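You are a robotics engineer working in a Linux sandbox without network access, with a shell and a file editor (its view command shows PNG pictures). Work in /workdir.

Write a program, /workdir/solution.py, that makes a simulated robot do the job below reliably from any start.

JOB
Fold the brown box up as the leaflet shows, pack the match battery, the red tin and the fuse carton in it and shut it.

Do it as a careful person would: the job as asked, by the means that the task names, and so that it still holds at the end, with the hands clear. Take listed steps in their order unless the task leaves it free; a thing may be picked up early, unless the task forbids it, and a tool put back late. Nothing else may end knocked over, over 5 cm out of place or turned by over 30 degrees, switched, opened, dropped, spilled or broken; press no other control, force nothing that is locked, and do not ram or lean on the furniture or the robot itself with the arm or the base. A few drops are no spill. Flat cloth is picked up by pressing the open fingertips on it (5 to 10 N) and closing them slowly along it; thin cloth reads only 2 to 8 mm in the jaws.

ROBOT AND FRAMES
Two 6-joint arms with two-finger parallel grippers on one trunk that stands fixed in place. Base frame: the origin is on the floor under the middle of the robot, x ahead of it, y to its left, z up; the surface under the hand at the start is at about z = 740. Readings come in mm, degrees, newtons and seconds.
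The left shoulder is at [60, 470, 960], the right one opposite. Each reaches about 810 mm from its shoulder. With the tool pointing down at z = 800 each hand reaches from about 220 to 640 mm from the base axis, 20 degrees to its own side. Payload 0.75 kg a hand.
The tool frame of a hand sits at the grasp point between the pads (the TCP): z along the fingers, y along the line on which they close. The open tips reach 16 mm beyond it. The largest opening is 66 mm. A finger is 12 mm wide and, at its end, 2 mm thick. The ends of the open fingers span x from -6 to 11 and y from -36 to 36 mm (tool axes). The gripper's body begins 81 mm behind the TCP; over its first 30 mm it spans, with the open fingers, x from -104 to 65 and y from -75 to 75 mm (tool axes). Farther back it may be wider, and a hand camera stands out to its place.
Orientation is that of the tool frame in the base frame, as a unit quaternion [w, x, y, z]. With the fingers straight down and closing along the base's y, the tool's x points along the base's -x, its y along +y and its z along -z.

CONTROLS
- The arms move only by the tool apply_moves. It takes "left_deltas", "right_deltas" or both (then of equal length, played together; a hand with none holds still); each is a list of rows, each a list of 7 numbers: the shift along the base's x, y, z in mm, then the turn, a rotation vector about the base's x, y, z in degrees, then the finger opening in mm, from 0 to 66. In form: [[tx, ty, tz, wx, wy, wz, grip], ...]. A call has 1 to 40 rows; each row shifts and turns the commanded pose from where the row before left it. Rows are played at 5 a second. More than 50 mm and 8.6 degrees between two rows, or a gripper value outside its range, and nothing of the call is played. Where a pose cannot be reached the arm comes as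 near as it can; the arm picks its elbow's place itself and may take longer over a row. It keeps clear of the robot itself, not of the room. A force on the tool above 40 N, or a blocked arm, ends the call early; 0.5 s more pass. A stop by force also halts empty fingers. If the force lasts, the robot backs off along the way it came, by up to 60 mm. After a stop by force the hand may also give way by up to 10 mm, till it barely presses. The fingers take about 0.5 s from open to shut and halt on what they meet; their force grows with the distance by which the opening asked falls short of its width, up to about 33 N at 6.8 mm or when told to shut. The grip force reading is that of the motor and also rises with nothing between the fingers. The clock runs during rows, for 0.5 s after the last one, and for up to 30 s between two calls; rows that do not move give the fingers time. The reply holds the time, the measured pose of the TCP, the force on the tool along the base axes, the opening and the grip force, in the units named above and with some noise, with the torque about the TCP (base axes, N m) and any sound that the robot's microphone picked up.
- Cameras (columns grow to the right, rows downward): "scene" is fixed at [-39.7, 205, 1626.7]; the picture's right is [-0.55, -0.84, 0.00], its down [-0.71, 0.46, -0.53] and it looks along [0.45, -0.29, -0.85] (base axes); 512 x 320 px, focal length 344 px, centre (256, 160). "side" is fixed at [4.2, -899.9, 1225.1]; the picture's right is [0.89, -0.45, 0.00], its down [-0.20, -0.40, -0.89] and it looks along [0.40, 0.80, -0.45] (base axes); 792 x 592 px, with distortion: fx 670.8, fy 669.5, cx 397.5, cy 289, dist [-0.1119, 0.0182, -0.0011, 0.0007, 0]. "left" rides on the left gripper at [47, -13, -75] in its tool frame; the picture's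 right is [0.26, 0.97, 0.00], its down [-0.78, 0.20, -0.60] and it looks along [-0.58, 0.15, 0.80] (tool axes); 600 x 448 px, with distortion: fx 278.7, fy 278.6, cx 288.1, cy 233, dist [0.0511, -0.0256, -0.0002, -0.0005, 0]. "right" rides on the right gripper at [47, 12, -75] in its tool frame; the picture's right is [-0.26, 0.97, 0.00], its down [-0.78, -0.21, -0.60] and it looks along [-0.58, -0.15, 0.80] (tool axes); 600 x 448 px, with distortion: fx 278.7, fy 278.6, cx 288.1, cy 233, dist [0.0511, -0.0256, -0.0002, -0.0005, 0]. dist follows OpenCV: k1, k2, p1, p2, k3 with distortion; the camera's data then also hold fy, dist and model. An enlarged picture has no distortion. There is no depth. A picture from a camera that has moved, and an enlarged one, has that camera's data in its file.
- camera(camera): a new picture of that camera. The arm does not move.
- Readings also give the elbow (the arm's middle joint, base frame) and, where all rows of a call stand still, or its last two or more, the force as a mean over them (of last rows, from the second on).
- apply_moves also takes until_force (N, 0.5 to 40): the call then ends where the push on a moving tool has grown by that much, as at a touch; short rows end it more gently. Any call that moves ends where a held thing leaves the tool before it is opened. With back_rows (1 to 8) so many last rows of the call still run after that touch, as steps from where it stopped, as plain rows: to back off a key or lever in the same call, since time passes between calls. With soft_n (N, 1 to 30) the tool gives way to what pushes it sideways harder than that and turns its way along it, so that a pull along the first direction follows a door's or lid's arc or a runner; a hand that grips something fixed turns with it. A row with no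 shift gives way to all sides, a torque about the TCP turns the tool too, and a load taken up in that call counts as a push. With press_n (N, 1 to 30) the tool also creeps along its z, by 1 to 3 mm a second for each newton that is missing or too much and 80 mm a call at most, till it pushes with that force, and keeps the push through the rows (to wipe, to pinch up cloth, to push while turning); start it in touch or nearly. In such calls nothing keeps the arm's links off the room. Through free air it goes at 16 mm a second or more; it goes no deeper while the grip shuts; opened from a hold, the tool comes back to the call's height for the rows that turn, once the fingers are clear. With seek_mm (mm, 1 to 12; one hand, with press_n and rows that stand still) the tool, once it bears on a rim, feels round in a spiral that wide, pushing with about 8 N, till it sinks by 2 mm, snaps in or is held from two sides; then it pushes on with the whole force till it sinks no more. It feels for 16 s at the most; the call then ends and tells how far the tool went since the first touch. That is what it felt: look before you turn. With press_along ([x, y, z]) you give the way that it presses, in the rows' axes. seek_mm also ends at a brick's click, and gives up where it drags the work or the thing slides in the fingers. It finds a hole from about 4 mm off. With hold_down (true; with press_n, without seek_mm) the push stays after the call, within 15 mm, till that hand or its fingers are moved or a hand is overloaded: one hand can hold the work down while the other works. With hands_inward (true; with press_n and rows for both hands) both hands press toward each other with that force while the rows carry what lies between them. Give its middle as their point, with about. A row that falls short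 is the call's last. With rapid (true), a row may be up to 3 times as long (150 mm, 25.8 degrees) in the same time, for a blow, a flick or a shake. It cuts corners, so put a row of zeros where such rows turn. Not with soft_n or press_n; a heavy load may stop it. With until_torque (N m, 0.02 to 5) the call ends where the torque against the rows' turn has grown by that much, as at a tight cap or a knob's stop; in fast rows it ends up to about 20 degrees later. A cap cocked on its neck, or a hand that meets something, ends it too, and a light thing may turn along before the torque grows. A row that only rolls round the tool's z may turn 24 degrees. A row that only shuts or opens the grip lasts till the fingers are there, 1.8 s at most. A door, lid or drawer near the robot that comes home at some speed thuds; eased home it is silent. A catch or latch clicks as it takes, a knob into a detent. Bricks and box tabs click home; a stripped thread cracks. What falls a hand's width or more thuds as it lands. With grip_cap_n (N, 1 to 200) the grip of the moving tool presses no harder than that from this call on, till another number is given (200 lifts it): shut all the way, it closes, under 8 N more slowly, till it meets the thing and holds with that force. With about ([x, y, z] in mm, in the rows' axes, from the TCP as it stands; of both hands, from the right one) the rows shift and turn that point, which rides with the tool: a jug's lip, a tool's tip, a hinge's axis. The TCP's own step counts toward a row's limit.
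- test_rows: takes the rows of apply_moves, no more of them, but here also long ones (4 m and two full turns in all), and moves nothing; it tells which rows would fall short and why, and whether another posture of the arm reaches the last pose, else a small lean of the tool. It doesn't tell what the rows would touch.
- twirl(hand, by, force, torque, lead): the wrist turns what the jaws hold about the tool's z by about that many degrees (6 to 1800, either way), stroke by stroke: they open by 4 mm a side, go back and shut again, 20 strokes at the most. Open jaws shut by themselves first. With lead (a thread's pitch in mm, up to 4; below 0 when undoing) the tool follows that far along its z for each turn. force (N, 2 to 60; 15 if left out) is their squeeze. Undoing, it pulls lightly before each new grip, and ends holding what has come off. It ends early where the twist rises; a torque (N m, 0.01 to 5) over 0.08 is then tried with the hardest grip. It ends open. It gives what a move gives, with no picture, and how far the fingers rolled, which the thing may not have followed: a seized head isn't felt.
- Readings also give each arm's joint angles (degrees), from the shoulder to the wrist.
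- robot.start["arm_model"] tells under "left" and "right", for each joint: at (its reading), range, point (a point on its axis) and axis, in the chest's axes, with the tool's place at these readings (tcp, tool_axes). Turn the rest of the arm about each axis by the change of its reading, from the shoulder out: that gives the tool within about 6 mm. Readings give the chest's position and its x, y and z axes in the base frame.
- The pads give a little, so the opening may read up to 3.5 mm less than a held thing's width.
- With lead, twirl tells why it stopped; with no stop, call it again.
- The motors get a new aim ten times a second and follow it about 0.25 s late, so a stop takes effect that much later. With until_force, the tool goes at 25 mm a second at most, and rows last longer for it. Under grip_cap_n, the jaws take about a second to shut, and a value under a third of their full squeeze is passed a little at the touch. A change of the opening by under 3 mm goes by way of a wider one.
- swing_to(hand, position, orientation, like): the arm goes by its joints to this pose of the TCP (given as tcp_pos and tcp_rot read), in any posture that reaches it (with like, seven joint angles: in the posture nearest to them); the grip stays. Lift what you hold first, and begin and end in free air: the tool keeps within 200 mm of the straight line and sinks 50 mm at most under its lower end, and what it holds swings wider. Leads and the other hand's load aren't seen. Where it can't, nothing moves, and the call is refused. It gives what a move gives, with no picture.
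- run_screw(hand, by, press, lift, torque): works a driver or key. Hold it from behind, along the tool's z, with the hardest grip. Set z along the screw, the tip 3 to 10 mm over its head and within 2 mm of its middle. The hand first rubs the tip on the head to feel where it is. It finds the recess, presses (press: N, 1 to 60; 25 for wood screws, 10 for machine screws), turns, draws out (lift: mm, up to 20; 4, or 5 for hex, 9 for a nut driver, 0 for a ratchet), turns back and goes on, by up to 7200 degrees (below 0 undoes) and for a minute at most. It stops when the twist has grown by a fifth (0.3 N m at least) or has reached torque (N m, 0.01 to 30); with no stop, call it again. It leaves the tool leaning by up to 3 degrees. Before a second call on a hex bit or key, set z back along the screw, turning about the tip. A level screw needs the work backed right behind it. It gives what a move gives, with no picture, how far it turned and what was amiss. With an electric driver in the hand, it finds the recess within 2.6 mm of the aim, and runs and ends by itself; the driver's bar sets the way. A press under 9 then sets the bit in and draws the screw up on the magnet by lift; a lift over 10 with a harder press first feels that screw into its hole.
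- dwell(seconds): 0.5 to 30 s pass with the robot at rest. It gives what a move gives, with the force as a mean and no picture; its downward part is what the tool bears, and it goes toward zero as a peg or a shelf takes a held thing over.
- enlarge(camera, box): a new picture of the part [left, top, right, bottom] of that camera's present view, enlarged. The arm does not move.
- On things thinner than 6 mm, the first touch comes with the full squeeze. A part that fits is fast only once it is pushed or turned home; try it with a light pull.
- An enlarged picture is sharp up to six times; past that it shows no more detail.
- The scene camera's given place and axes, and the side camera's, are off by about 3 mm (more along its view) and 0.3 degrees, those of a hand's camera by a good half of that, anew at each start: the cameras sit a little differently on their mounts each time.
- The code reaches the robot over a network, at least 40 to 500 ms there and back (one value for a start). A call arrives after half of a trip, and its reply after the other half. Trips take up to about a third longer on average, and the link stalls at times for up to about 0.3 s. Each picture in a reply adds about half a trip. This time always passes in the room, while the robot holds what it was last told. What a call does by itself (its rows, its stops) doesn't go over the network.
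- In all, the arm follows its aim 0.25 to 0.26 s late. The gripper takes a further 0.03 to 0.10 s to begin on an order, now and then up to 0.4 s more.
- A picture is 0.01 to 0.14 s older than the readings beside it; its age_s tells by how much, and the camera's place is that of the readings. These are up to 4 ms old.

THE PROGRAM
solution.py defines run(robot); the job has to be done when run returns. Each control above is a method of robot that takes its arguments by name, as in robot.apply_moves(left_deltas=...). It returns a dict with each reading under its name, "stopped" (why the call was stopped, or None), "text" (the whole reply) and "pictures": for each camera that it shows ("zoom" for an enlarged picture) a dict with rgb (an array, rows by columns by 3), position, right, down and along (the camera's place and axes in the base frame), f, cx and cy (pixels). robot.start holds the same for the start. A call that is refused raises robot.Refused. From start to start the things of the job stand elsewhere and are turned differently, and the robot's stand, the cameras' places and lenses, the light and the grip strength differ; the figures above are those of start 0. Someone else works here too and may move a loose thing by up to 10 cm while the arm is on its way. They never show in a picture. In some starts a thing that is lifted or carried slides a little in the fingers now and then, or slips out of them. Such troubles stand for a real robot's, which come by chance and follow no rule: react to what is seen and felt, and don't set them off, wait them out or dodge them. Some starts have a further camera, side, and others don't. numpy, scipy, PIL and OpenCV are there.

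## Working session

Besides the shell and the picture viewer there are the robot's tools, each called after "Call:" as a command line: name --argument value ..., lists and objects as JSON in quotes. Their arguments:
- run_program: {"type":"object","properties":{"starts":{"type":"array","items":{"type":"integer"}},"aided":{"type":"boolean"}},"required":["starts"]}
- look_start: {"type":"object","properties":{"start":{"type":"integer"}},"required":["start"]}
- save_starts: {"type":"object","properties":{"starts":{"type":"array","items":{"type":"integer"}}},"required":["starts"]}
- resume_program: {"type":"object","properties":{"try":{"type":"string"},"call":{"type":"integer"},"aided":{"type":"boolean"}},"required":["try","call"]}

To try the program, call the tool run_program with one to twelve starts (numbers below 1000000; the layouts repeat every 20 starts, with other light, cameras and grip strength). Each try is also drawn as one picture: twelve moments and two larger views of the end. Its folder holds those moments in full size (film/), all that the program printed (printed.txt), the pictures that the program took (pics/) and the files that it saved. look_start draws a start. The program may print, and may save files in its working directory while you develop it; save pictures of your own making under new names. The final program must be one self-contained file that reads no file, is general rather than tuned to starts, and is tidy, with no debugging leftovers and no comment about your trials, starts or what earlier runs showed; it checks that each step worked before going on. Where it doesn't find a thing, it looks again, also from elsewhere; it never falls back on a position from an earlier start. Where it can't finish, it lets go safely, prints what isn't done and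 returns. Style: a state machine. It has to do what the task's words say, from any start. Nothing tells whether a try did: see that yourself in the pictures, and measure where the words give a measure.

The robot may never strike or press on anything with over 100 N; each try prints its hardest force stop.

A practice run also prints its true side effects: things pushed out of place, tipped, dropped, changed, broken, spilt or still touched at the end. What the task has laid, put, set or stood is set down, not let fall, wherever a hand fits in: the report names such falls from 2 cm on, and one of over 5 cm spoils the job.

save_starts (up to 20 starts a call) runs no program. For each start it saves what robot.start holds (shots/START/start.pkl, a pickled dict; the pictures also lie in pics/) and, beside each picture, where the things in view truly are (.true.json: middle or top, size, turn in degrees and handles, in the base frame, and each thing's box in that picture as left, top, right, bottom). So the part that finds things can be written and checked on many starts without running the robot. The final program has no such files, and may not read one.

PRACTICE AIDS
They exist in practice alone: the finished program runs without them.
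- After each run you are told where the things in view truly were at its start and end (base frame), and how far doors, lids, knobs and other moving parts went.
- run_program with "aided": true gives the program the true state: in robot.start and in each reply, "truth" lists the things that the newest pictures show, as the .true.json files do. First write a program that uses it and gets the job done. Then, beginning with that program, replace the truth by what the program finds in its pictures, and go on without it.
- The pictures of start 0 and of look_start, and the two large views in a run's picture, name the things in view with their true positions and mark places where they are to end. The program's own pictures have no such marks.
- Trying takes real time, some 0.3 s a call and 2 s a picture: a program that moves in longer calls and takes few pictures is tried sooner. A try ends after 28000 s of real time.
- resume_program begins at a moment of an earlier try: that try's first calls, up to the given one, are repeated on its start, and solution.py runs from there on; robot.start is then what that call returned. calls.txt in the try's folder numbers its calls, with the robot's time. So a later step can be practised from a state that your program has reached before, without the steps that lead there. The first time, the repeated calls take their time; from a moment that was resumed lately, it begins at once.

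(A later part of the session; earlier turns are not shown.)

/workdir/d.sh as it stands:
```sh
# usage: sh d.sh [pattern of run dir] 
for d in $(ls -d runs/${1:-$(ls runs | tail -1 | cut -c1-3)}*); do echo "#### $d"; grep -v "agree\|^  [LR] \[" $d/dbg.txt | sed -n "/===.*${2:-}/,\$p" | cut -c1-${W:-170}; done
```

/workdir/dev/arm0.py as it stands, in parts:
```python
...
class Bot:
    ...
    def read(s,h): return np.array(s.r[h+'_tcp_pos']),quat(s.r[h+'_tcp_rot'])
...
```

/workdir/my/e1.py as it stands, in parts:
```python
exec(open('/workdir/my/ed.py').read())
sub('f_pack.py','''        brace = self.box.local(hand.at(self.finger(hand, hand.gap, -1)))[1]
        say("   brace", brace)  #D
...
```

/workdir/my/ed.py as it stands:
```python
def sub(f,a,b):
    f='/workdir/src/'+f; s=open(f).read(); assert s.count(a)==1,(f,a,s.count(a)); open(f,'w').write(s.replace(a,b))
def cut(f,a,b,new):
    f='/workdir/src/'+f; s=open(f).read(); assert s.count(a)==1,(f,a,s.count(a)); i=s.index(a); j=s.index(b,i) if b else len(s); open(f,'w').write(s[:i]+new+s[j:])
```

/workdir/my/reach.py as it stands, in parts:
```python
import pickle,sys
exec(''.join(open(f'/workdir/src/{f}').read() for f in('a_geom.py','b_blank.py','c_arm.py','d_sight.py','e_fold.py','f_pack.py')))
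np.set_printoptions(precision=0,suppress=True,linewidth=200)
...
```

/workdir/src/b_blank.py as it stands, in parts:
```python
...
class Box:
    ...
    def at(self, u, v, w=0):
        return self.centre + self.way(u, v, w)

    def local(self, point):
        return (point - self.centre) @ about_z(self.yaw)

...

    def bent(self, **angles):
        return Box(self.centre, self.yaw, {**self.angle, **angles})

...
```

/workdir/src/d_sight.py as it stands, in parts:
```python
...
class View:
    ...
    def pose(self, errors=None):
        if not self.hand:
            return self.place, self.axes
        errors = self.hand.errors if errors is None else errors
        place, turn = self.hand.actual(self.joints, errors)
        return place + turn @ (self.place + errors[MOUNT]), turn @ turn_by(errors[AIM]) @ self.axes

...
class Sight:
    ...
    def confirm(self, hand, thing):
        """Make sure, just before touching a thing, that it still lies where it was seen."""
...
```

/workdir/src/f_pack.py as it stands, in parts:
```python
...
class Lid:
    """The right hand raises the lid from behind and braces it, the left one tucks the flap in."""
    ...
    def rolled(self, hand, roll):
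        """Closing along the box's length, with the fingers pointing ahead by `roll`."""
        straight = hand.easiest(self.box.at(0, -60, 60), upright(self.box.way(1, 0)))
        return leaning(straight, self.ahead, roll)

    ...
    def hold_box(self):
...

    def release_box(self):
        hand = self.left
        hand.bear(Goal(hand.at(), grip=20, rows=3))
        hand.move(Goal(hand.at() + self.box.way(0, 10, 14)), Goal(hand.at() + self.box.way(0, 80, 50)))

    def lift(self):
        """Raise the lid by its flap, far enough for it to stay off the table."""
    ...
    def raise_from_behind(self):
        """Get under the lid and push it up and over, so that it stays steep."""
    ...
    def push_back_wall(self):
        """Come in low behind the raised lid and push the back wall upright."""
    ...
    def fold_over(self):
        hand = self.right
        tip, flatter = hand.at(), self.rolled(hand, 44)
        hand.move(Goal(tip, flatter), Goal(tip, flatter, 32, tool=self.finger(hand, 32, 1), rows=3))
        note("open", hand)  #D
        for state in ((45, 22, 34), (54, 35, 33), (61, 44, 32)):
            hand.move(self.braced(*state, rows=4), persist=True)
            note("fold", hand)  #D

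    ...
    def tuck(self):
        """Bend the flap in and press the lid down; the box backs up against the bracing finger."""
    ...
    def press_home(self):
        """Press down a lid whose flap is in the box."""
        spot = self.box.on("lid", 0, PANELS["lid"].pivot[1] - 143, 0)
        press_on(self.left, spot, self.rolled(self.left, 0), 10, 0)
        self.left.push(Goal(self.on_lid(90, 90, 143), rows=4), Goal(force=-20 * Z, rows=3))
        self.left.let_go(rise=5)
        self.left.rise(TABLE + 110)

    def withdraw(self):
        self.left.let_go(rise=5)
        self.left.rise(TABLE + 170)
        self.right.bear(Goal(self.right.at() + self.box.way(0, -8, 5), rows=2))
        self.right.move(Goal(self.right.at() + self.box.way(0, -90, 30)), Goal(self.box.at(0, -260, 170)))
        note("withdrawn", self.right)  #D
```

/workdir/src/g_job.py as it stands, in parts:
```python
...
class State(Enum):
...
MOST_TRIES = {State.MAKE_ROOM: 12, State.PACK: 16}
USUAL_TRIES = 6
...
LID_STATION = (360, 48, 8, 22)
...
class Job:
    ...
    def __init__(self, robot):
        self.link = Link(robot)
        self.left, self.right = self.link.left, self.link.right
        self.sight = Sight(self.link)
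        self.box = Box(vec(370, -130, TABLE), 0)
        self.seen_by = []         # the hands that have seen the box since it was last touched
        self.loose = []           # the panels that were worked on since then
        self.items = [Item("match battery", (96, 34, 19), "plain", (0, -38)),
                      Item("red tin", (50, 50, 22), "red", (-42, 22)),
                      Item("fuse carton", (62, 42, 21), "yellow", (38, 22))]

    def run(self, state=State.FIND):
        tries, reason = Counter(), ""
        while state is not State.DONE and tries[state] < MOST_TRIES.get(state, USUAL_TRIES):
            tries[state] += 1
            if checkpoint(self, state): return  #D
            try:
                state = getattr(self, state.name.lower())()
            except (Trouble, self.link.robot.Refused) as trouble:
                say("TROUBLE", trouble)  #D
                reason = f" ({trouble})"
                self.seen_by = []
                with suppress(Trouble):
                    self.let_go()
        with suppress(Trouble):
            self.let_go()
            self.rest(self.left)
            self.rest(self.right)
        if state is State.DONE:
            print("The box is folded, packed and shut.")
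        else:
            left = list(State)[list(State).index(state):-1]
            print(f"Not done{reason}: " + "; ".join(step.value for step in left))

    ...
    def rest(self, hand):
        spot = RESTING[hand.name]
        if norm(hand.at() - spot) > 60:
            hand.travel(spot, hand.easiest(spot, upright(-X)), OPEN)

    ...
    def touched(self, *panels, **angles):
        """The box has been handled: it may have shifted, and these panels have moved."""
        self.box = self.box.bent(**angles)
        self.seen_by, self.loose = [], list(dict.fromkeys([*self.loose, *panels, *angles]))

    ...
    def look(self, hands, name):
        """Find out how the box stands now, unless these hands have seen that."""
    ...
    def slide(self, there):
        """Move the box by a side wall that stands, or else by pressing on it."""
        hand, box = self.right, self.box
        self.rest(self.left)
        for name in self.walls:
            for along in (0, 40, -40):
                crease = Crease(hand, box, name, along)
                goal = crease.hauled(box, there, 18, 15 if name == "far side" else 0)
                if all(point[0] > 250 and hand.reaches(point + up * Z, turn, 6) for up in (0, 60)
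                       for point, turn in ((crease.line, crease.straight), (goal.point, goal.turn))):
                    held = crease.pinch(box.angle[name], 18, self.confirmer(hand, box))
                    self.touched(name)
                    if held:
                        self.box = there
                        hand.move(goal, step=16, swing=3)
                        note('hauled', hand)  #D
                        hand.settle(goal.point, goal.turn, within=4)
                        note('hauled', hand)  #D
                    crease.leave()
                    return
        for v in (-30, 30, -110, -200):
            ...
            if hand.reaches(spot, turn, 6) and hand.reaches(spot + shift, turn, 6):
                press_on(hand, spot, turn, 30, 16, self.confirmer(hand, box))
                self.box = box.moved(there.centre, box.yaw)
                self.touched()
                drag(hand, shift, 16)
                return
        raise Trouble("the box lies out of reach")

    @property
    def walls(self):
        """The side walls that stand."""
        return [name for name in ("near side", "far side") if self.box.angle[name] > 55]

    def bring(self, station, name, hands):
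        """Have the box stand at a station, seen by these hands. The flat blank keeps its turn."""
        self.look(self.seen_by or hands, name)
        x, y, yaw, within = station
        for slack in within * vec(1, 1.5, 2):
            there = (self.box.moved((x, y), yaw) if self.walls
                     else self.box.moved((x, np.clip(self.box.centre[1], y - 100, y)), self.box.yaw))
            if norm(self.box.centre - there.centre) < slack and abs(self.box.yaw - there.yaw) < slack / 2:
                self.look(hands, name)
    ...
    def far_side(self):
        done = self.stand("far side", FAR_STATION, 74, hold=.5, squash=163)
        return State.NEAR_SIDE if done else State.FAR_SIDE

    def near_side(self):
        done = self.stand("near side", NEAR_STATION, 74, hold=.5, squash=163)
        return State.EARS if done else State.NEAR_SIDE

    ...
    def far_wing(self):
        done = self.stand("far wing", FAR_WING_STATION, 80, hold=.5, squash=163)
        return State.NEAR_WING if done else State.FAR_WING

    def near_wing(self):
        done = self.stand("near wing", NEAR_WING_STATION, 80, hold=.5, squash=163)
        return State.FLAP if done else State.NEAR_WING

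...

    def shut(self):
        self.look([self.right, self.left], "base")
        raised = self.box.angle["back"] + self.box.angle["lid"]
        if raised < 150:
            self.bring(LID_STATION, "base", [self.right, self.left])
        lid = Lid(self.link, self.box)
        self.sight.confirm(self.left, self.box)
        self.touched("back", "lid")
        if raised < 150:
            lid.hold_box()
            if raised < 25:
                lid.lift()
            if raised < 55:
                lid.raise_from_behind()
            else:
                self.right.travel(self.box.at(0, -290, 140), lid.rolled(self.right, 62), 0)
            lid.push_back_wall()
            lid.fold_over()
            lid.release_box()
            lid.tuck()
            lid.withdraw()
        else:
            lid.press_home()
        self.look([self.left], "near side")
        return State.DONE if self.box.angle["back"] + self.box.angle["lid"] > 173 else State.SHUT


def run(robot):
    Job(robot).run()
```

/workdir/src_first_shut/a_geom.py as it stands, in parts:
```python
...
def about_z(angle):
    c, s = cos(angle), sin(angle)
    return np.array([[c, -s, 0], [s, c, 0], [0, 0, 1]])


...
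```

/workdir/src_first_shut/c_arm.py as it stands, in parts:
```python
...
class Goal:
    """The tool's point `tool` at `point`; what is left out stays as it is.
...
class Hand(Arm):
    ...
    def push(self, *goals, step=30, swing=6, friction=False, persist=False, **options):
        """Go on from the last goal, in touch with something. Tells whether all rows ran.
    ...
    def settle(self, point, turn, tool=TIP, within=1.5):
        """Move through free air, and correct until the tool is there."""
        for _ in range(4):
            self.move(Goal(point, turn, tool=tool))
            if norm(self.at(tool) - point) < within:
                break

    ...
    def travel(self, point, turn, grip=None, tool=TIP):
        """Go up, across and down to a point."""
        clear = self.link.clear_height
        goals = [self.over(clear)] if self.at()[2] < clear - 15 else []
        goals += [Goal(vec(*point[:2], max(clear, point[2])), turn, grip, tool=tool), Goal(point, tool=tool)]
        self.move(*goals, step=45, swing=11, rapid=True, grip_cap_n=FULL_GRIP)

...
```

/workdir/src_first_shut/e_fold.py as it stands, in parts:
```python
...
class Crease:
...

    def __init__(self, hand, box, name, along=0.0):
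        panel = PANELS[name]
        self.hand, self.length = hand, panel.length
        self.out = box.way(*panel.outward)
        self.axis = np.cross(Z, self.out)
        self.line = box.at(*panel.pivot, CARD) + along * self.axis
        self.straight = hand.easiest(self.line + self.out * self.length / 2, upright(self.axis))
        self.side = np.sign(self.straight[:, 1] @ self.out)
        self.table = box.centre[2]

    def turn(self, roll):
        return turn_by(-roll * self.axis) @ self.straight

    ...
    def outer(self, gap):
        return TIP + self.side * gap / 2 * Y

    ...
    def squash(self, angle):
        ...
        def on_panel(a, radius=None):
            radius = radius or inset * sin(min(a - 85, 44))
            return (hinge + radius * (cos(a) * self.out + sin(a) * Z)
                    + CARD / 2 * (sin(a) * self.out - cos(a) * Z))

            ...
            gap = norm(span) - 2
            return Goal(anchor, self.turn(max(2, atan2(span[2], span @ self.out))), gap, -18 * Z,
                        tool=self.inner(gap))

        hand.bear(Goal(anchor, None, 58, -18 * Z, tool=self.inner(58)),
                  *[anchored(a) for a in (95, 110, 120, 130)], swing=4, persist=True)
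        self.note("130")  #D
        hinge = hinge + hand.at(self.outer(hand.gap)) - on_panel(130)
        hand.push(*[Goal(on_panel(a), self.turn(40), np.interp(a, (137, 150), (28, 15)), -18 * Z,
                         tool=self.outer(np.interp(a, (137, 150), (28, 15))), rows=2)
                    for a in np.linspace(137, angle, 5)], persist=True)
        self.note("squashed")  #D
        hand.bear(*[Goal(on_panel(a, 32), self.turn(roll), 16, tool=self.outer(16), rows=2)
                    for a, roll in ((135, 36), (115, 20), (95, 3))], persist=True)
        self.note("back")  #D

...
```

```bash
cd /workdir && W=170 sh d.sh 086 FAR_SIDE | sed -n '1,/=== .*FAR_WING/p'
```

```text
#### runs/086_start33
===== 109 162.0 FAR_SIDE
114 167.4 LOOK 7  | 331.5 -266.8 0.1   TRUE  | 329 -269 0
120 175.6   table in [-9.   5.2] out [58.5 -0.9] phi -5 F [-4. -2. 15.] g 65.8 0.0  | 329 -269 0
122 178.3   landed in [-8.9  1.6] out [59.1  1.6] phi 0 F [-3. -1. 13.] g 66.0 0.0  | 329 -269 0
123 179.2   lowered in [-8.6  1.8] out [59.3 -0. ] phi -1 F [-6. -4. 10.] g 66.0 0.0  | 329 -269 0
124 180.2   lowered in [-8.6  1.9] out [59.3 -0.8] phi -2 F [-7. -3.  9.] g 66.0 0.0  | 329 -269 0
125 181.4   bite in [0.8 1.9] out [50.9 -1. ] phi -3 F [-6. -3. 12.] g 48.1 1.2  | 329 -269 0
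126 182.3   roll in [1.4 1.8] out [50.9 -1.1] phi -3 F [ 5.  3. 23.] g 47.6 0.0  | 329 -269 0
127 183.4   roll in [1.8 1.5] out [50.7  0.9] phi -1 F [ 7.  1. 27.] g 46.9 15.4 fs:3 | 329 -269 0
128 185.2   roll in [1.6 1.7] out [50.2  7.2] phi 7 F [ 6. -0. 28.] g 46.9 15.8 fs:10 | 329 -269 0
129 188.0   roll in [1.1 2. ] out [46.2 20.6] phi 22 F [ 2.  1. 29.] g 46.8 19.2 fs:26 | 329 -269 0
130 190.9   roll in [0.3 2.6] out [31.6 39.4] phi 50 F [ 3. -2. 20.] g 46.3 19.0 fs:53 | 329 -269 0
131 192.5   spread in [-0.4  1.5] out [36.3 45.3] phi 50 F [ 1.  0. 12.] g 55.2 0.1 fs:22 | 328 -269 0
132 195.4   roll in [-2.1  1.9] out [57.1  1.4] phi -0 F [-3. -2. 17.] g 57.2 0.0 fs:20 | 327 -270 0
133 196.7   spread in [-3.  2.] out [43.8  1.5] phi -1 F [ 9.  4. 16.] g 44.8 17.7  | 326 -271 0
134 201.0   roll in [-3.8  1.9] out [26.4 36.6] phi 49 F [-0.  1. 15.] g 44.0 15.6 fs:69 | 326 -271 0
135 202.6   spread in [-4.9  1.4] out [33.3 45. ] phi 49 F [ 1. -1. 12.] g 56.0 0.0 fs:33 | 326 -271 0
136 205.3   roll in [-6.   1.7] out [53.   1.4] phi -0 F [-1. -1. 14.] g 57.0 0.2  | 325 -271 0
137 206.7   spread in [-2.7  1.7] out [31.3  1.4] phi -1 F [ 5.  2. 20.] g 32.0 5.1 fs:47 | 328 -271 0
138 208.2   spread in [0.7 1.6] out [4.8 1.6] phi -0 F [7. 4. 9.] g 2.1 32.8 fs:87 | 332 -271 0
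139 209.4   pinch in [0.6 1.6] out [4.7 1.6] phi -0 F [7. 3. 8.] g 2.1 32.9  | 332 -271 0
141 212.5   deep in [-1.3  3.6] out [2.5 3.5] phi -1 F [ 4.  3. -4.] g 1.8 33.8  | 330 -273 0
143 216.9   over in [-2.8  1. ] out [-0.2  3.8] phi 47 F [-0.  1. 12.] g 1.9 32.7 fs:130 | 329 -274 -1
144 219.5   back in [-0.3  3.7] out [3.6 3.7] phi 0 F [-6. -3.  3.] g 1.9 32.7 fs:90 | 331 -277 1
147 224.2   wide in [-52.3   1.4] out [15.5  2.4] phi 1 F [-5. -2. 18.] g 65.8 0.1 fs:71 | 327 -276 0
148 227.5   130 in [-49.9   1.4] out [-22.   27.9] phi 44 F [ 6.  3. 13.] g 36.4 0.1 fs:130 | 328 -276 0
149 230.7   squashed in [-44.    5.1] out [-29.3  17.5] phi 40 F [-1. -3. 24.] g 17.2 7.5 fbe:-13 fs:143 ffe:-12 | 321 -278 0
150 233.1   back in [-24.2  25.5] out [-6.  26.5] phi 3 F [-5. -2.  1.] g 16.2 0.1 fbe:-2 fs:81 ffe:-2 | 309 -280 2
152 236.1   left in [-45.8  68.8] out [-0.  69.3] phi 1 F [ 0. -0. -3.] g 43.8 0.1  | 309 -280 2
156 240.7 LOOK 8 fs:83 | 311.9 -278.3 1.7   TRUE fbe:-2 fs:81 ffe:-2 | 309 -280 2
===== 156 240.7 NEAR_SIDE
160 247.8   pinched in [-3.2 19. ] out [ 0.5 19. ] phi 1 F [3. 1. 1.] g 1.7 32.6 fs:90 | 309 -280 2
161 250.0 R hauled [93.8 -0.3 21.6] F [-8. -5. 10.] g 1.7 32.9 fs:104 | 402 -232 0
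162 250.9 R hauled [96.3  1.2 21.6] F [-8. -3. 10.] g 1.7 32.9  | 405 -231 0
164 253.8   left in [66.4 61.7] out [110.7  72.7] phi 14 F [-0. -1. -4.] g 43.7 0.1 fs:81 | 404 -231 0
168 258.4 LOOK 9 fs:82 | 406.2 -228.9 0.2   TRUE fbe:-2 fs:81 ffe:-2 | 404 -231 0
173 265.8   table in [-11.7   5.4] out [55.8 -1.6] phi -6 F [-1.  0. 15.] g 65.8 0.1  | 404 -231 0
175 268.5   landed in [-7.9  1.3] out [59.9  1. ] phi -0 F [ 0. -1. 13.] g 65.8 0.2  | 404 -231 0
176 269.4   lowered in [-8.   1.3] out [59.6 -0.9] phi -2 F [-2. -3. 18.] g 65.6 0.0  | 404 -231 0
177 271.1   bite in [-1.6  1.3] out [52.2 -1.5] phi -3 F [-1. -2. 16.] g 51.9 12.8  | 402 -231 1
178 272.1   roll in [-1.6  1.2] out [52.3 -1.6] phi -3 F [ 0. -1. 27.] g 51.9 12.3  | 402 -231 1
179 273.0   roll in [-1.7  1.1] out [52.1 -0.3] phi -2 F [ 5.  0. 19.] g 51.8 12.8 ns:2 | 402 -231 1
180 274.9   roll in [-1.7  1. ] out [51.5  6.5] phi 6 F [ 7. -1. 24.] g 51.5 15.6 ns:9 | 402 -231 1
181 277.9   roll in [0.4 1.1] out [46.7 19.7] phi 22 F [ 7. -1. 25.] g 47.9 19.1 ns:24 | 403 -232 1
182 280.6   roll in [-0.2  1.3] out [31.7 39. ] phi 50 F [ 5. -2. 26.] g 47.4 18.2 ns:52 | 403 -232 1
   >> 183 stopped in row 2 (right hand): the force on the tool passed its limit at 44 N (the readings are from after the stop); the commanded pose is now the measured one
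183 281.7   spread in [0.9 0.8] out [37.2 46.2] phi 51 F [-0.  1.  5.] g 56.1 0.2 ns:21 | 403 -232 1
184 284.7   roll in [0.7 1.5] out [60.1  0.4] phi -1 F [-1. -4.  7.] g 57.4 0.0  | 402 -232 1
185 286.0   spread in [4.1 1. ] out [51.   0.3] phi -1 F [10.  7. 21.] g 44.9 19.4  | 398 -231 1
186 290.3   roll in [3.6 1.5] out [33.1 35.1] phi 49 F [ 4. -1. 20.] g 42.7 15.7 ns:72 | 399 -231 1
187 291.9   spread in [2.8 1.1] out [40.3 45. ] phi 50 F [-8. -4. 14.] g 55.7 0.0 ns:35 | 398 -231 1
188 294.8   roll in [2.9 1.1] out [61.7  0.2] phi -1 F [-1. -3. 12.] g 56.8 0.1  | 398 -231 1
189 296.2   spread in [7.9 1.2] out [41.5  0.5] phi -1 F [ 5.  4. 16.] g 31.6 3.6 ns:47 | 394 -231 1
190 297.7   spread in [12.   0.9] out [16.3  0.9] phi -1 F [ 8.  4. 18.] g 2.3 27.6 ns:86 | 389 -232 1
191 298.9   pinch in [12.   0.9] out [16.   0.9] phi -1 F [ 8.  4. 18.] g 2.0 27.0  | 389 -232 1
193 306.4   deep in [11.5  4.4] out [16.7  4.5] phi 1 F [ 1.  0. -4.] g 3.2 8.2 ns:84 | 389 -236 0 tilt 1
195 311.3   over in [9.3 0.1] out [12.1  3.2] phi 48 F [ 9.  4. 14.] g 2.2 32.8 ns:131 | 391 -236 0
196 313.9   back in [11.5  2.4] out [15.1  2.4] phi 0 F [-4. -5. -2.] g 1.6 33.3 ns:90 | 389 -239 0
199 318.5   wide in [-39.1   1.4] out [28.9  2.7] phi 1 F [-2. -1. 12.] g 66.0 0.0 ns:72 | 391 -238 0
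200 322.0   130 in [-33.2   1.1] out [-6.4 27.4] phi 44 F [ 8.  3. 23.] g 35.6 0.0 ns:132 | 388 -238 0
201 324.8   squashed in [-27.5   6.1] out [-12.   19.3] phi 40 F [ 9.  5. 35.] g 18.4 12.1 nfe:-19 nbe:-19 ns:146 | 388 -238 0
202 327.3   back in [-1.  22.3] out [17.3 23.9] phi 5 F [-5. -4. -4.] g 16.4 0.0 nfe:-5 nbe:-6 ns:82 | 400 -239 -1
204 330.3   left in [-19.4  75. ] out [26.6 78.2] phi 4 F [ 0. -0. -4.] g 44.1 0.1  | 400 -239 -1
208 334.7 LOOK 10 fs:82 ns:83 | 403.1 -237.5 -1.4   TRUE fbe:-2 fs:80 ffe:-2 nfe:-5 nbe:-6 ns:82 | 400 -239 -1
===== 208 334.7 EARS
212 341.7   pinched in [-3.2 17.5] out [ 0.2 17.5] phi 0 F [4. 5. 1.] g 1.4 32.8 ns:90 | 401 -240 -1
213 342.9 R hauled [-100.8   -1.2   20.8] F [ 4.  5. -3.] g 1.4 33.0  | 373 -231 0 tilt 1
214 343.8 R hauled [-102.8    0.3   22. ] F [-2. -4. -0.] g 1.4 33.0  | 371 -231 0
216 346.9   left in [ 8.9 72.9] out [54.6 73.6] phi 1 F [-0. -0. -5.] g 43.7 0.1 ns:82 | 371 -232 -1
225 359.1 LOOK 11 fs:81 ns:83 | 372.5 -229.8 -0.4   TRUE fbe:-2 fs:80 ffe:-2 nfe:-5 nbe:-6 ns:82 | 371 -232 -1
229 366.3 L pressed [  0.1 185.4   6.6] F [-0.  1. 18.] g 65.9 0.1  | 371 -232 -1
232 372.9 R held [-103.7 -132.8   29.6] F [-3. -2.  1.] g 1.6 33.1 nbe:-2 ns:90 | 370 -232 -1
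233 376.6 R twisted [-53.9 -92.2  30.6] F [-3. -4.  0.] g 1.5 32.9 nbe:79 | 369 -232 -1
234 379.4 R twisted [-63.9 -52.9  31.9] F [-2. -2.  1.] g 1.6 33.0 front:-2 nbe:126 | 368 -232 -1
235 381.9 R twisted [-89.1 -34.7  31.8] F [ 8.  9. -6.] g 1.6 33.5 inner:2 front:-3 nbe:161 | 368 -232 -1
238 387.4 R let go [-55.5 -81.8  76.1] F [-0. -0. -5.] g 21.8 0.1 front:-1 nbe:84 ns:83 | 368 -233 -1
241 393.6 R held [ 104.9 -131.1   33.6] F [3. 1. 2.] g 2.2 33.4 fbe:-4 fs:88 | 369 -232 -1 tilt 1
242 397.4 R twisted [ 55.2 -91.8  36. ] F [-3. -1. -1.] g 1.9 33.5 fbe:80 inner:0 fs:90 front:0 | 370 -232 -1 tilt 1
243 400.1 R twisted [ 64.  -55.9  33.5] F [-7. -4.  3.] g 2.0 33.0 fbe:127 | 371 -233 -1
244 402.7 R twisted [ 89.8 -39.3  34.6] F [-11.  -7.  12.] g 1.9 32.7 fbe:162 fs:88 | 371 -233 0
247 408.5 R let go [ 56.8 -77.3  73.2] F [-1.  0. -5.] g 21.9 0.1 fbe:85 fs:81 | 372 -233 0
251 415.6 R held [104.7 132.7  37. ] F [ 4.  5. -0.] g 1.9 32.8 fs:89 | 372 -233 0
252 419.4 R twisted [55.8 92.9 39.4] F [ 8.  6. -5.] g 1.9 32.9 fs:87 ffe:79 | 372 -233 0
253 422.1 R twisted [62.4 54.8 37. ] F [ 4.  4. -1.] g 1.9 32.5 fs:90 ffe:125 | 372 -233 0
254 424.7 R twisted [90.  36.  37.1] F [-11.  -8.   8.] g 1.9 33.1 ffe:164 | 372 -233 0
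257 430.1 R let go [49.5 81.3 65.4] F [ 1.  1. -5.] g 21.6 0.1 fs:82 ffe:85 | 377 -232 1
260 436.2 R held [-100.8  128.8   28.9] F [-0. -3.  1.] g 1.9 33.1 nfe:-2 ns:88 | 377 -232 1
261 440.0 R twisted [-50.8  89.1  31.3] F [ 9.  6. -5.] g 1.8 32.7 front:-2 nfe:82 | 376 -232 1 tilt 1
262 442.7 R twisted [-62.2  54.2  32.5] F [ 8.  6. -6.] g 1.9 33.0 inner:2 nfe:126 | 371 -233 -1
263 445.3 R twisted [-91.3  38.9  34.2] F [ 8.  7. -6.] g 1.9 33.2 front:-4 nfe:160 | 364 -235 -2 tilt 1
266 450.7 R let go [-62.5  78.2  67.7] F [ 0. -0. -4.] g 21.5 0.0 front:-1 nfe:84 ns:83 | 363 -235 -3
===== 267 452.2 CREASE_INNER
272 462.8 LOOK 12 fs:83 ns:84 ffe:88 nfe:87 fbe:88 nbe:88 | 365.1 -232.8 -2.5   TRUE fbe:85 fs:82 ffe:85 nfe:84 nbe:84 ns:82 | 364 -235 -3
276 470.4   pinched in [-2.7 17.8] out [ 1.  17.8] phi 0 F [3. 5. 3.] g 1.7 33.5 ns:90 | 363 -235 -3
277 471.4 R hauled [-102.2    0.6   21.5] F [-4. -4.  6.] g 1.7 33.1  | 372 -230 -1 tilt 1
278 472.3 R hauled [-101.6    0.6   21.4] F [-4. -3.  6.] g 1.7 33.2  | 372 -230 -1
280 475.4   left in [-32.4  72.9] out [13.4 73.7] phi 1 F [-1. -2. -5.] g 43.8 0.3 ns:83 | 372 -230 -1
284 482.4 LOOK 13 fs:83 ns:84 ffe:88 nfe:86 fbe:88 nbe:89 | 374.2 -227.3 -1.0   TRUE fbe:84 fs:81 ffe:85 nfe:84 nbe:84 ns:83 | 372 -230 -1
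288 490.8   table in [-9.2  3.7] out [57.9 -1.9] phi -5 F [ 2. -2. 15.] g 65.3 0.1  | 372 -230 -1
290 493.5   landed in [-9.2  0.7] out [58.6  0.9] phi 0 F [-2.  2. 10.] g 65.8 0.4  | 372 -230 -1
291 494.4   lowered in [-9.7  1.1] out [58.2 -1.2] phi -2 F [-7.  5.  9.] g 65.9 0.7  | 372 -230 -1
292 495.6   bite in [0.3 1.1] out [50.1 -1.6] phi -3 F [-8.  5.  9.] g 47.9 3.8  | 373 -229 -1
293 496.4   roll in [0.1 1.1] out [49.9 -1.5] phi -3 F [ 2.  0. 22.] g 47.9 3.8  | 373 -229 -1
294 497.7   roll in [-0.1  1.2] out [49.7 -0.5] phi -2 F [13. -6. 31.] g 47.9 12.5  | 373 -229 -1
295 499.7   roll in [0.1 0.6] out [49.3  6. ] phi 6 F [ 6. -0. 27.] g 47.5 16.4 inner:9 | 373 -229 -1
296 502.6   roll in [0.7 0.6] out [45.4 18.5] phi 22 F [ 7.  1. 25.] g 46.2 20.4 inner:23 top:2 | 373 -229 -1
297 505.4   roll in [0.5 1.8] out [30.9 38.2] phi 50 F [ 5. -1. 20.] g 45.4 18.6 inner:48 top:4 | 373 -229 -1
298 507.1   spread in [-0.4  0.7] out [35.6 44.9] phi 51 F [-0.  0. 14.] g 55.0 0.1 inner:20 top:-0 | 373 -229 -1
299 510.0   roll in [-0.3  1. ] out [58.   0.3] phi -1 F [-4.  3. 17.] g 56.3 0.0  | 373 -229 -1
300 511.3   spread in [-1.6  1.1] out [44.7  0.5] phi -1 F [ 7. -3. 15.] g 44.3 18.9  | 371 -230 -1
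301 515.6   roll in [-2.5  1.8] out [26.9 35. ] phi 48 F [ 3. -2. 17.] g 42.3 15.9 inner:64 top:5 | 371 -231 -1
302 517.2   spread in [-2.5  1. ] out [34.4 43.4] phi 49 F [ 0.  1. 13.] g 54.2 0.0 inner:30 top:-1 | 371 -231 -1
303 520.1   roll in [-3.1  1. ] out [55.1  0.2] phi -1 F [-4.  4. 15.] g 56.2 0.0  | 371 -231 -1
304 521.5   spread in [-2.3  1.6] out [39.   1.1] phi -1 F [11. -8. 16.] g 39.3 13.6  | 370 -231 -1
305 525.2   roll in [-3.2  1.8] out [23.  31.6] phi 49 F [-3.  1. 18.] g 37.7 15.8 inner:78 top:2 | 370 -231 -1
306 526.6   spread in [-4.2  0.9] out [33.  43.7] phi 49 F [ 1.  1. 14.] g 54.7 0.2 inner:37 top:0 | 370 -231 -1
307 529.5   roll in [-5.1  1. ] out [53.3  0.2] phi -1 F [-4.  2. 14.] g 56.4 0.0  | 370 -231 -1
308 530.9   spread in [-2.4  1. ] out [32.6  0.4] phi -1 F [ 9. -6. 16.] g 33.0 0.1 inner:46 | 370 -229 -1
309 532.4   spread in [1.3 1.7] out [5.5 1.7] phi -0 F [ 8. -5. 10.] g 2.2 32.9 inner:80 top:7 | 371 -226 -1
310 533.6   pinch in [1.4 1.7] out [5.2 1.7] phi -0 F [ 8. -5. 10.] g 1.8 33.1  | 371 -226 -1
312 536.7   left in [-19.5  70.9] out [26.2 70.4] phi -1 F [-1.  0. -4.] g 43.7 0.0 inner:43 top:1 front:1 | 370 -238 -1
316 543.9 LOOK 14 fs:83 ns:84 ffe:88 nfe:86 fbe:88 nbe:89 inner:45 | 372.1 -236.1 -0.5   TRUE fbe:84 inner:43 fs:81 ffe:85 nfe:83 nbe:84 ns:83 | 370 -238 -1
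===== 316 543.9 FRONT
320 551.5   pinched in [-1.8 16.1] out [ 2.  16.1] phi 1 F [4. 5. 1.] g 1.8 32.8 ns:91 | 368 -237 -1
321 555.5 R hauled [-95.4  -4.5  18.8] F [-3. -9.  6.] g 1.8 32.6  | 372 -6 -6
322 556.4 R hauled [-103.2    0.7   19.6] F [-0. -3. -0.] g 1.8 32.9  | 365 2 -5
324 559.6   left in [-14.2  67.7] out [31.4 68.1] phi 1 F [-0. -0. -4.] g 43.7 0.1 ns:83 | 364 1 -5
334 574.3 LOOK 15 fs:82 ns:84 ffe:87 nfe:87 fbe:85 nbe:88 inner:45 | 366.3 3.4 -4.7   TRUE fbe:84 inner:42 fs:81 ffe:85 nfe:83 nbe:84 ns:83 | 364 1 -5
338 581.6 R pressed [ -0.6 -36.1   6.2] F [-2. -6. 23.] g 17.8 0.1  | 365 1 -5
340 584.8 L behind [ 51.5 187.   25.3] F [-7.  3.  2.] g 0.0 25.5  | 365 2 -5
342 589.6 L up [ 53.5 145.3  47.2] F [ 0.  4. -5.] g 0.0 25.7 inner:72 top:8 front:11 | 365 2 -5
     plan [16.  9. 70.] [ 52.  139.6  53.5]
343 591.5 L up [ 53.8 113.1  68.4] F [-7.  5.  3.] g 32.3 0.0 inner:78 top:10 front:38 | 365 2 -5
     plan [36.  9. 81.] [ 52.  113.8  65.1]
344 593.4 L up [53.9 91.2 71. ] F [-1.  4. -2.] g 65.7 0.1 inner:88 front:48 | 365 2 -5
     plan [55.  9. 81.] [52.  91.3 70.6]
345 594.8 L behind the front [51.2 90.7 73.4] F [3. 1. 3.] g 65.8 0.2 front:46 | 365 2 -5
346 596.1 L roll [50.9 71.7 79.5] F [-0.  3.  3.] g 47.1 1.9 inner:66 top:4 front:77 ffe:87 nfe:87 | 365 2 -5
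     plan ((70, 7, 72), 38, 0, 3) [52.  75.6 75.9] 47
347 597.4 L roll [46.9 60.  69.1] F [ 2.  3. -2.] g 50.7 1.2 inner:79 top:7 front:82 | 365 2 -5
     plan ((81, 5, 68), 38, 0, 3) [52.  61.1 77. ] 50
348 598.7 L roll [44.2 49.6 63.4] F [-1.  5. -0.] g 52.1 1.2 front:90 ffe:90 nfe:90 | 365 2 -5
     plan ((88, 5, 68), 38, 0, 2.5) [52.  50.5 73.8] 52
349 600.1 L roll [44.5 46.3 55.7] F [-5.  5.  5.] g 49.4 0.7 inner:88 top:9 ffe:94 nfe:94 | 365 2 -5
     plan ((89, 8, 84), 33, 5, 1) [52.  46.2 60.1] 50
350 602.1 L roll [42.6 47.6 40. ] F [-5.  5.  9.] g 45.5 20.4 inner:110 ffe:90 nfe:90 | 365 2 -5
     plan ((90, 10, 98), 25, 8, 1) [52.  46.2 48.2] 49
351 603.5 L roll [42.3 47.2 38.4] F [-5.  5. 16.] g 47.0 6.4  | 365 2 -5
     plan ((90, 11, 110), 16, 12, 1) [52.  49.6 39.6] 46
352 604.9 L roll [43.3 51.5 33.2] F [-5.  5. 15.] g 42.0 10.1 inner:113 fs:83 top:17 | 365 2 -5
     plan ((90, 13, 118), 14, 12, 1) [52.  53.3 33.7] 40
353 606.7 L roll [43.6 57.4 26.2] F [-10.  10.  15.] g 33.2 14.2 inner:115 top:28 ns:85 | 365 2 -5
     plan ((90, 22, 122), 14, 11, 1) [52.  58.8 26.9] 30
354 608.6 L roll [43.9 65.9 19.6] F [-9.  9. 12.] g 23.2 13.2 inner:117 fs:86 top:41 ns:86 | 365 2 -5
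     plan ((90, 34, 124), 14, 9, 1) [52.  66.  21.1] 21
355 609.9 L roll [44.5 74.  14.9] F [-10.  11.   9.] g 14.2 8.1 inner:122 top:49 | 365 1 -5
     plan ((90, 47, 123), 14, 7, 1) [52.  72.9 17.5] 13
356 611.3 L roll [44.5 79.5 13.1] F [-9. 10.  7.] g 8.6 14.3 top:58 | 365 1 -5
     plan ((90, 58, 122), 14, 6, 0) [52.  79.1 15.6] 7
357 612.6 L rolled [44.5 83.9 13. ] F [-4.  5.  5.] g 8.5 13.1 inner:120 | 365 1 -5
366 625.3 R press 36 [-86.1  81.1  58.3] F [ 3.  8. 29.] g 9.3 0.1 inner:118 fs:88 top:62 ns:88 | 364 -2 -6
367 626.6 L draw [45.  79.5 11.7] F [-0. -1. 14.] g 8.5 13.8 inner:106 top:74 | 364 -2 -6
   >> 368 heard: click, click
   >> 369 stopped in row 3 (right hand): the force on the tool passed its limit at 40 N (the readings are from after the stop); the commanded pose is now the measured one
369 629.2 R press 42 [-86.2  80.9  56.2] F [0. 2. 3.] g 9.3 0.1 inner:98 top:82 | 364 -2 -6 tilt 1
379 644.5 LOOK 16 fs:91 ns:89 ffe:83 nfe:83 fbe:85 nbe:88 front:91 top:79 inner:100 | 366.0 0.9 -6.2   TRUE fbe:84 inner:98 fs:89 top:81 front:90 ffe:90 nfe:90 nbe:84 ns:
===== 379 644.5 FAR_WING
```

```bash
cd /workdir && python3 - <<'E'
exec(open('/workdir/my/ed.py').read())
sub('e_fold.py','''        hand.push(*[Goal(on_panel(a), self.turn(40), np.interp(a, (137, 150), (28, 15)), -18 * Z,
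                         tool=self.outer(np.interp(a, (137, 150), (28, 15))), rows=2)
                    for a in np.linspace(137, angle, 5)], persist=True)
''','''        hand.push(*[Goal(on_panel(a), self.turn(roll), gap, -18 * Z, tool=self.outer(gap), rows=2)
                    for a, gap, roll in self.WAY_DOWN if a <= angle], swing=4, persist=True)
''')
sub('e_fold.py','''    def __init__(self, hand, box, name, along=0.0):
''','''    # To press a panel over: its angle, the opening and the hand's roll.
    WAY_DOWN = [(137, 28, 40), (144, 22, 38), (151, 22, 29), (158, 22, 21), (165, 22, 13), (172, 22, 5),
                (175, 22, 2)]

    def __init__(self, hand, box, name, along=0.0):
''')
sub('g_job.py','FAR_STATION, 74, hold=.5, squash=163','FAR_STATION, 74, hold=.5, squash=158')
sub('g_job.py','NEAR_STATION, 74, hold=.5, squash=163','NEAR_STATION, 74, hold=.5, squash=158')
sub('g_job.py','FAR_WING_STATION, 80, hold=.5, squash=163','FAR_WING_STATION, 90 - 2 * self.tries[State.FAR_WING], hold=.5, squash=175')
sub('g_job.py','NEAR_WING_STATION, 80, hold=.5, squash=163','NEAR_WING_STATION, 90 - 2 * self.tries[State.NEAR_WING], hold=.5, squash=175')
sub('g_job.py','''        tries, reason = Counter(), ""
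        while state is not State.DONE and tries[state] < MOST_TRIES.get(state, USUAL_TRIES):
            tries[state] += 1
''','''        reason = ""
        while state is not State.DONE and self.tries[state] < MOST_TRIES.get(state, USUAL_TRIES):
            self.tries[state] += 1
''')
sub('g_job.py','''        self.seen_by = []         # the hands''','''        self.tries = Counter()
        self.seen_by = []         # the hands''')
sub('b_blank.py','''    def bent(self, **angles):''','''    @property
    def raised(self):
        """The lid's angle with the table: 180 when it is shut."""
        return self.angle["back"] + self.angle["lid"]

    def bent(self, **angles):''')
sub('g_job.py','''        hand, box = self.right, self.box
        self.rest(self.left)
        for name in self.walls:''','''        hand, box = self.right, self.box
        if box.raised > 25:
            self.rest(self.right)
            self.touched()
            lid = Lid(self.link, box)
            lid.hold_box()
            self.box = there
            lid.haul(there)
            return
        self.rest(self.left)
        for name in self.walls:''')
cut('g_job.py','    def shut(self):','def run(robot)','''    def shut(self):
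        self.look([self.right, self.left], "base")
        if self.box.raised < 150:
            self.bring(LID_STATION, "base", [self.right, self.left])
        lid, raised = Lid(self.link, self.box), self.box.raised
        self.sight.confirm(self.left, self.box)
        self.touched("back", "lid")
        if raised < 150:
            lid.hold_box()
            if raised < 25:
                lid.lift()
            if raised < 55:
                lid.raise_from_behind()
            else:
                self.right.travel(self.box.at(0, -290, 140), lid.rolled(self.right, 62), 0)
            lid.push_back_wall()
            lid.fold_over()
            lid.release_box()
            lid.tuck()
            lid.withdraw()
        else:
            lid.press_home()
        self.look([self.left], "near side")
        return State.DONE if self.box.raised > 173 else State.SHUT


''')
sub('f_pack.py','''    def release_box(self):''','''    def haul(self, there):
        hand = self.left
        hand.settle(there.at(*self.box.local(hand.at())), about_z(there.yaw - self.box.yaw) @ hand.pose[1],
                    within=4)
        self.box = there
        self.release_box()

    def release_box(self):''')
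sub('f_pack.py','((45, 22, 34), (54, 35, 33), (61, 44, 32))','((45, 22, 34), (54, 35, 33), (61, 44, 32), (67, 46, 32))')
E
sh mk.sh
```

```text
(no output)
```

Call:
run_program --starts '[36]' --aided true

```text
start 36: the program ran to its end; ended at 908 s after 644 calls; force stops 0; side effects: none; picture: runs/087_start36/film.png
truly, at the start (base frame, mm): brown box middle [486.0, -243.0, 741.0], turned -180.0 degrees; match battery middle [323.0, 105.0, 749.0], turned 88.0 degrees; brown box inside top [486.0, -245.0, 743.0], turned -180.0 degrees; red tin middle [508.0, 18.0, 751.0], turned 37.0 degrees; fuse carton middle [536.0, 133.0, 750.0], turned 169.0 degrees; brown box right side middle [359.0, -244.0, 741.0], turned to 0.0 degrees (shut 90.0, open 0.0); brown box right front ear middle [359.0, -131.0, 741.0], turned to -0.0 degrees (shut 90.0, open 0.0); brown box right back ear middle [360.0, -355.0, 741.0], turned to 0.0 degrees (shut 90.0, open 0.0); brown box front wall middle [486.0, -131.0, 741.0], turned to -0.0 degrees (shut 90.0, open 0.0); brown box back wall middle [487.0, -356.0, 741.0], turned to -0.0 degrees (shut 90.0, open 0.0); brown box wall top middle [486.0, -102.0, 741.0], turned to -0.0 degrees (shut 90.0, open 0.0); brown box inner wall middle [486.0, -74.0, 741.0], turned to -0.0 degrees (shut 90.0, open 0.0); brown box right lid wing middle [370.0, -466.0, 741.0], turned to 0.0 degrees (shut 90.0, open 0.0); brown box left side middle [614.0, -243.0, 741.0], turned to 0.0 degrees (shut 90.0, open 0.0); brown box lid middle [487.0, -463.0, 741.0], turned to 0.0 degrees (shut 90.0, open 0.0); brown box left front ear middle [613.0, -131.0, 741.0], turned to -0.0 degrees (shut 90.0, open 0.0)
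truly, at the end (base frame, mm): brown box middle [367.0, 48.0, 741.0], turned 174.0 degrees; match battery middle [310.0, 275.0, 749.0], turned 92.0 degrees; brown box inside top [367.0, 47.0, 743.0], turned 174.0 degrees; red tin middle [421.0, 275.0, 751.0], turned 38.0 degrees; fuse carton middle [523.0, 275.0, 750.0], turned -179.0 degrees; brown box right lid wing middle [226.0, -160.0, 742.0], turned to 0.2 degrees (shut 90.0, open 0.0); brown box lid middle [343.0, -170.0, 741.0], turned to -0.0 degrees (shut 90.0, open 0.0); brown box right back ear middle [284.0, -30.0, 768.0], turned to 82.6 degrees (shut 90.0, open 0.0); brown box right front ear middle [304.0, 139.0, 768.0], turned to 89.6 degrees (shut 90.0, open 0.0); brown box wall top middle [376.0, 131.0, 793.0], turned to 81.0 degrees (shut 90.0, open 0.0); brown box lid flap middle [332.0, -272.0, 742.0], turned to 0.3 degrees (shut 90.0, open 0.0); brown box left lid wing middle [437.0, -183.0, 761.0], turned to 94.7 degrees (shut 90.0, open 0.0); brown box back wall middle [355.0, -63.0, 741.0], turned to 0.0 degrees (shut 90.0, open 0.0); brown box front wall middle [376.0, 135.0, 767.0], turned to 89.5 degrees (shut 90.0, open 0.0); brown box inner wall middle [375.0, 128.0, 769.0], turned to 98.1 degrees (shut 90.0, open 0.0); brown box left back ear middle [431.0, -46.0, 768.0], turned to 83.3 degrees (shut 90.0, open 0.0)
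truly, parts that move: brown box right side turns from 90 (shut) to 0 (open) degrees: 0 at the start, 0 to 143.1 on the way, 88.8 at the end; brown box right front ear turns from 90 (shut) to 0 (open) degrees: -0 at the start, -11.4 to 161.7 on the way, 89.6 at the end; brown box right back ear turns from 90 (shut) to 0 (open) degrees: 0 at the start, -11.5 to 160.6 on the way, 82.6 at the end; brown box front wall turns from 90 (shut) to 0 (open) degrees: -0 at the start, -2 to 90.8 on the way, 89.5 at the end; brown box back wall turns from 90 (shut) to 0 (open) degrees: -0 at the start, -2.6 to 0.3 on the way, 0 at the end; brown box wall top turns from 90 (shut) to 0 (open) degrees: -0 at the start, -0.9 to 82.7 on the way, 81 at the end; brown box inner wall turns from 90 (shut) to 0 (open) degrees: -0 at the start, -0 to 122.1 on the way, 98.1 at the end; brown box right lid wing turns from 90 (shut) to 0 (open) degrees: 0 at the start, 0 to 0.2 on the way, 0.2 at the end
```

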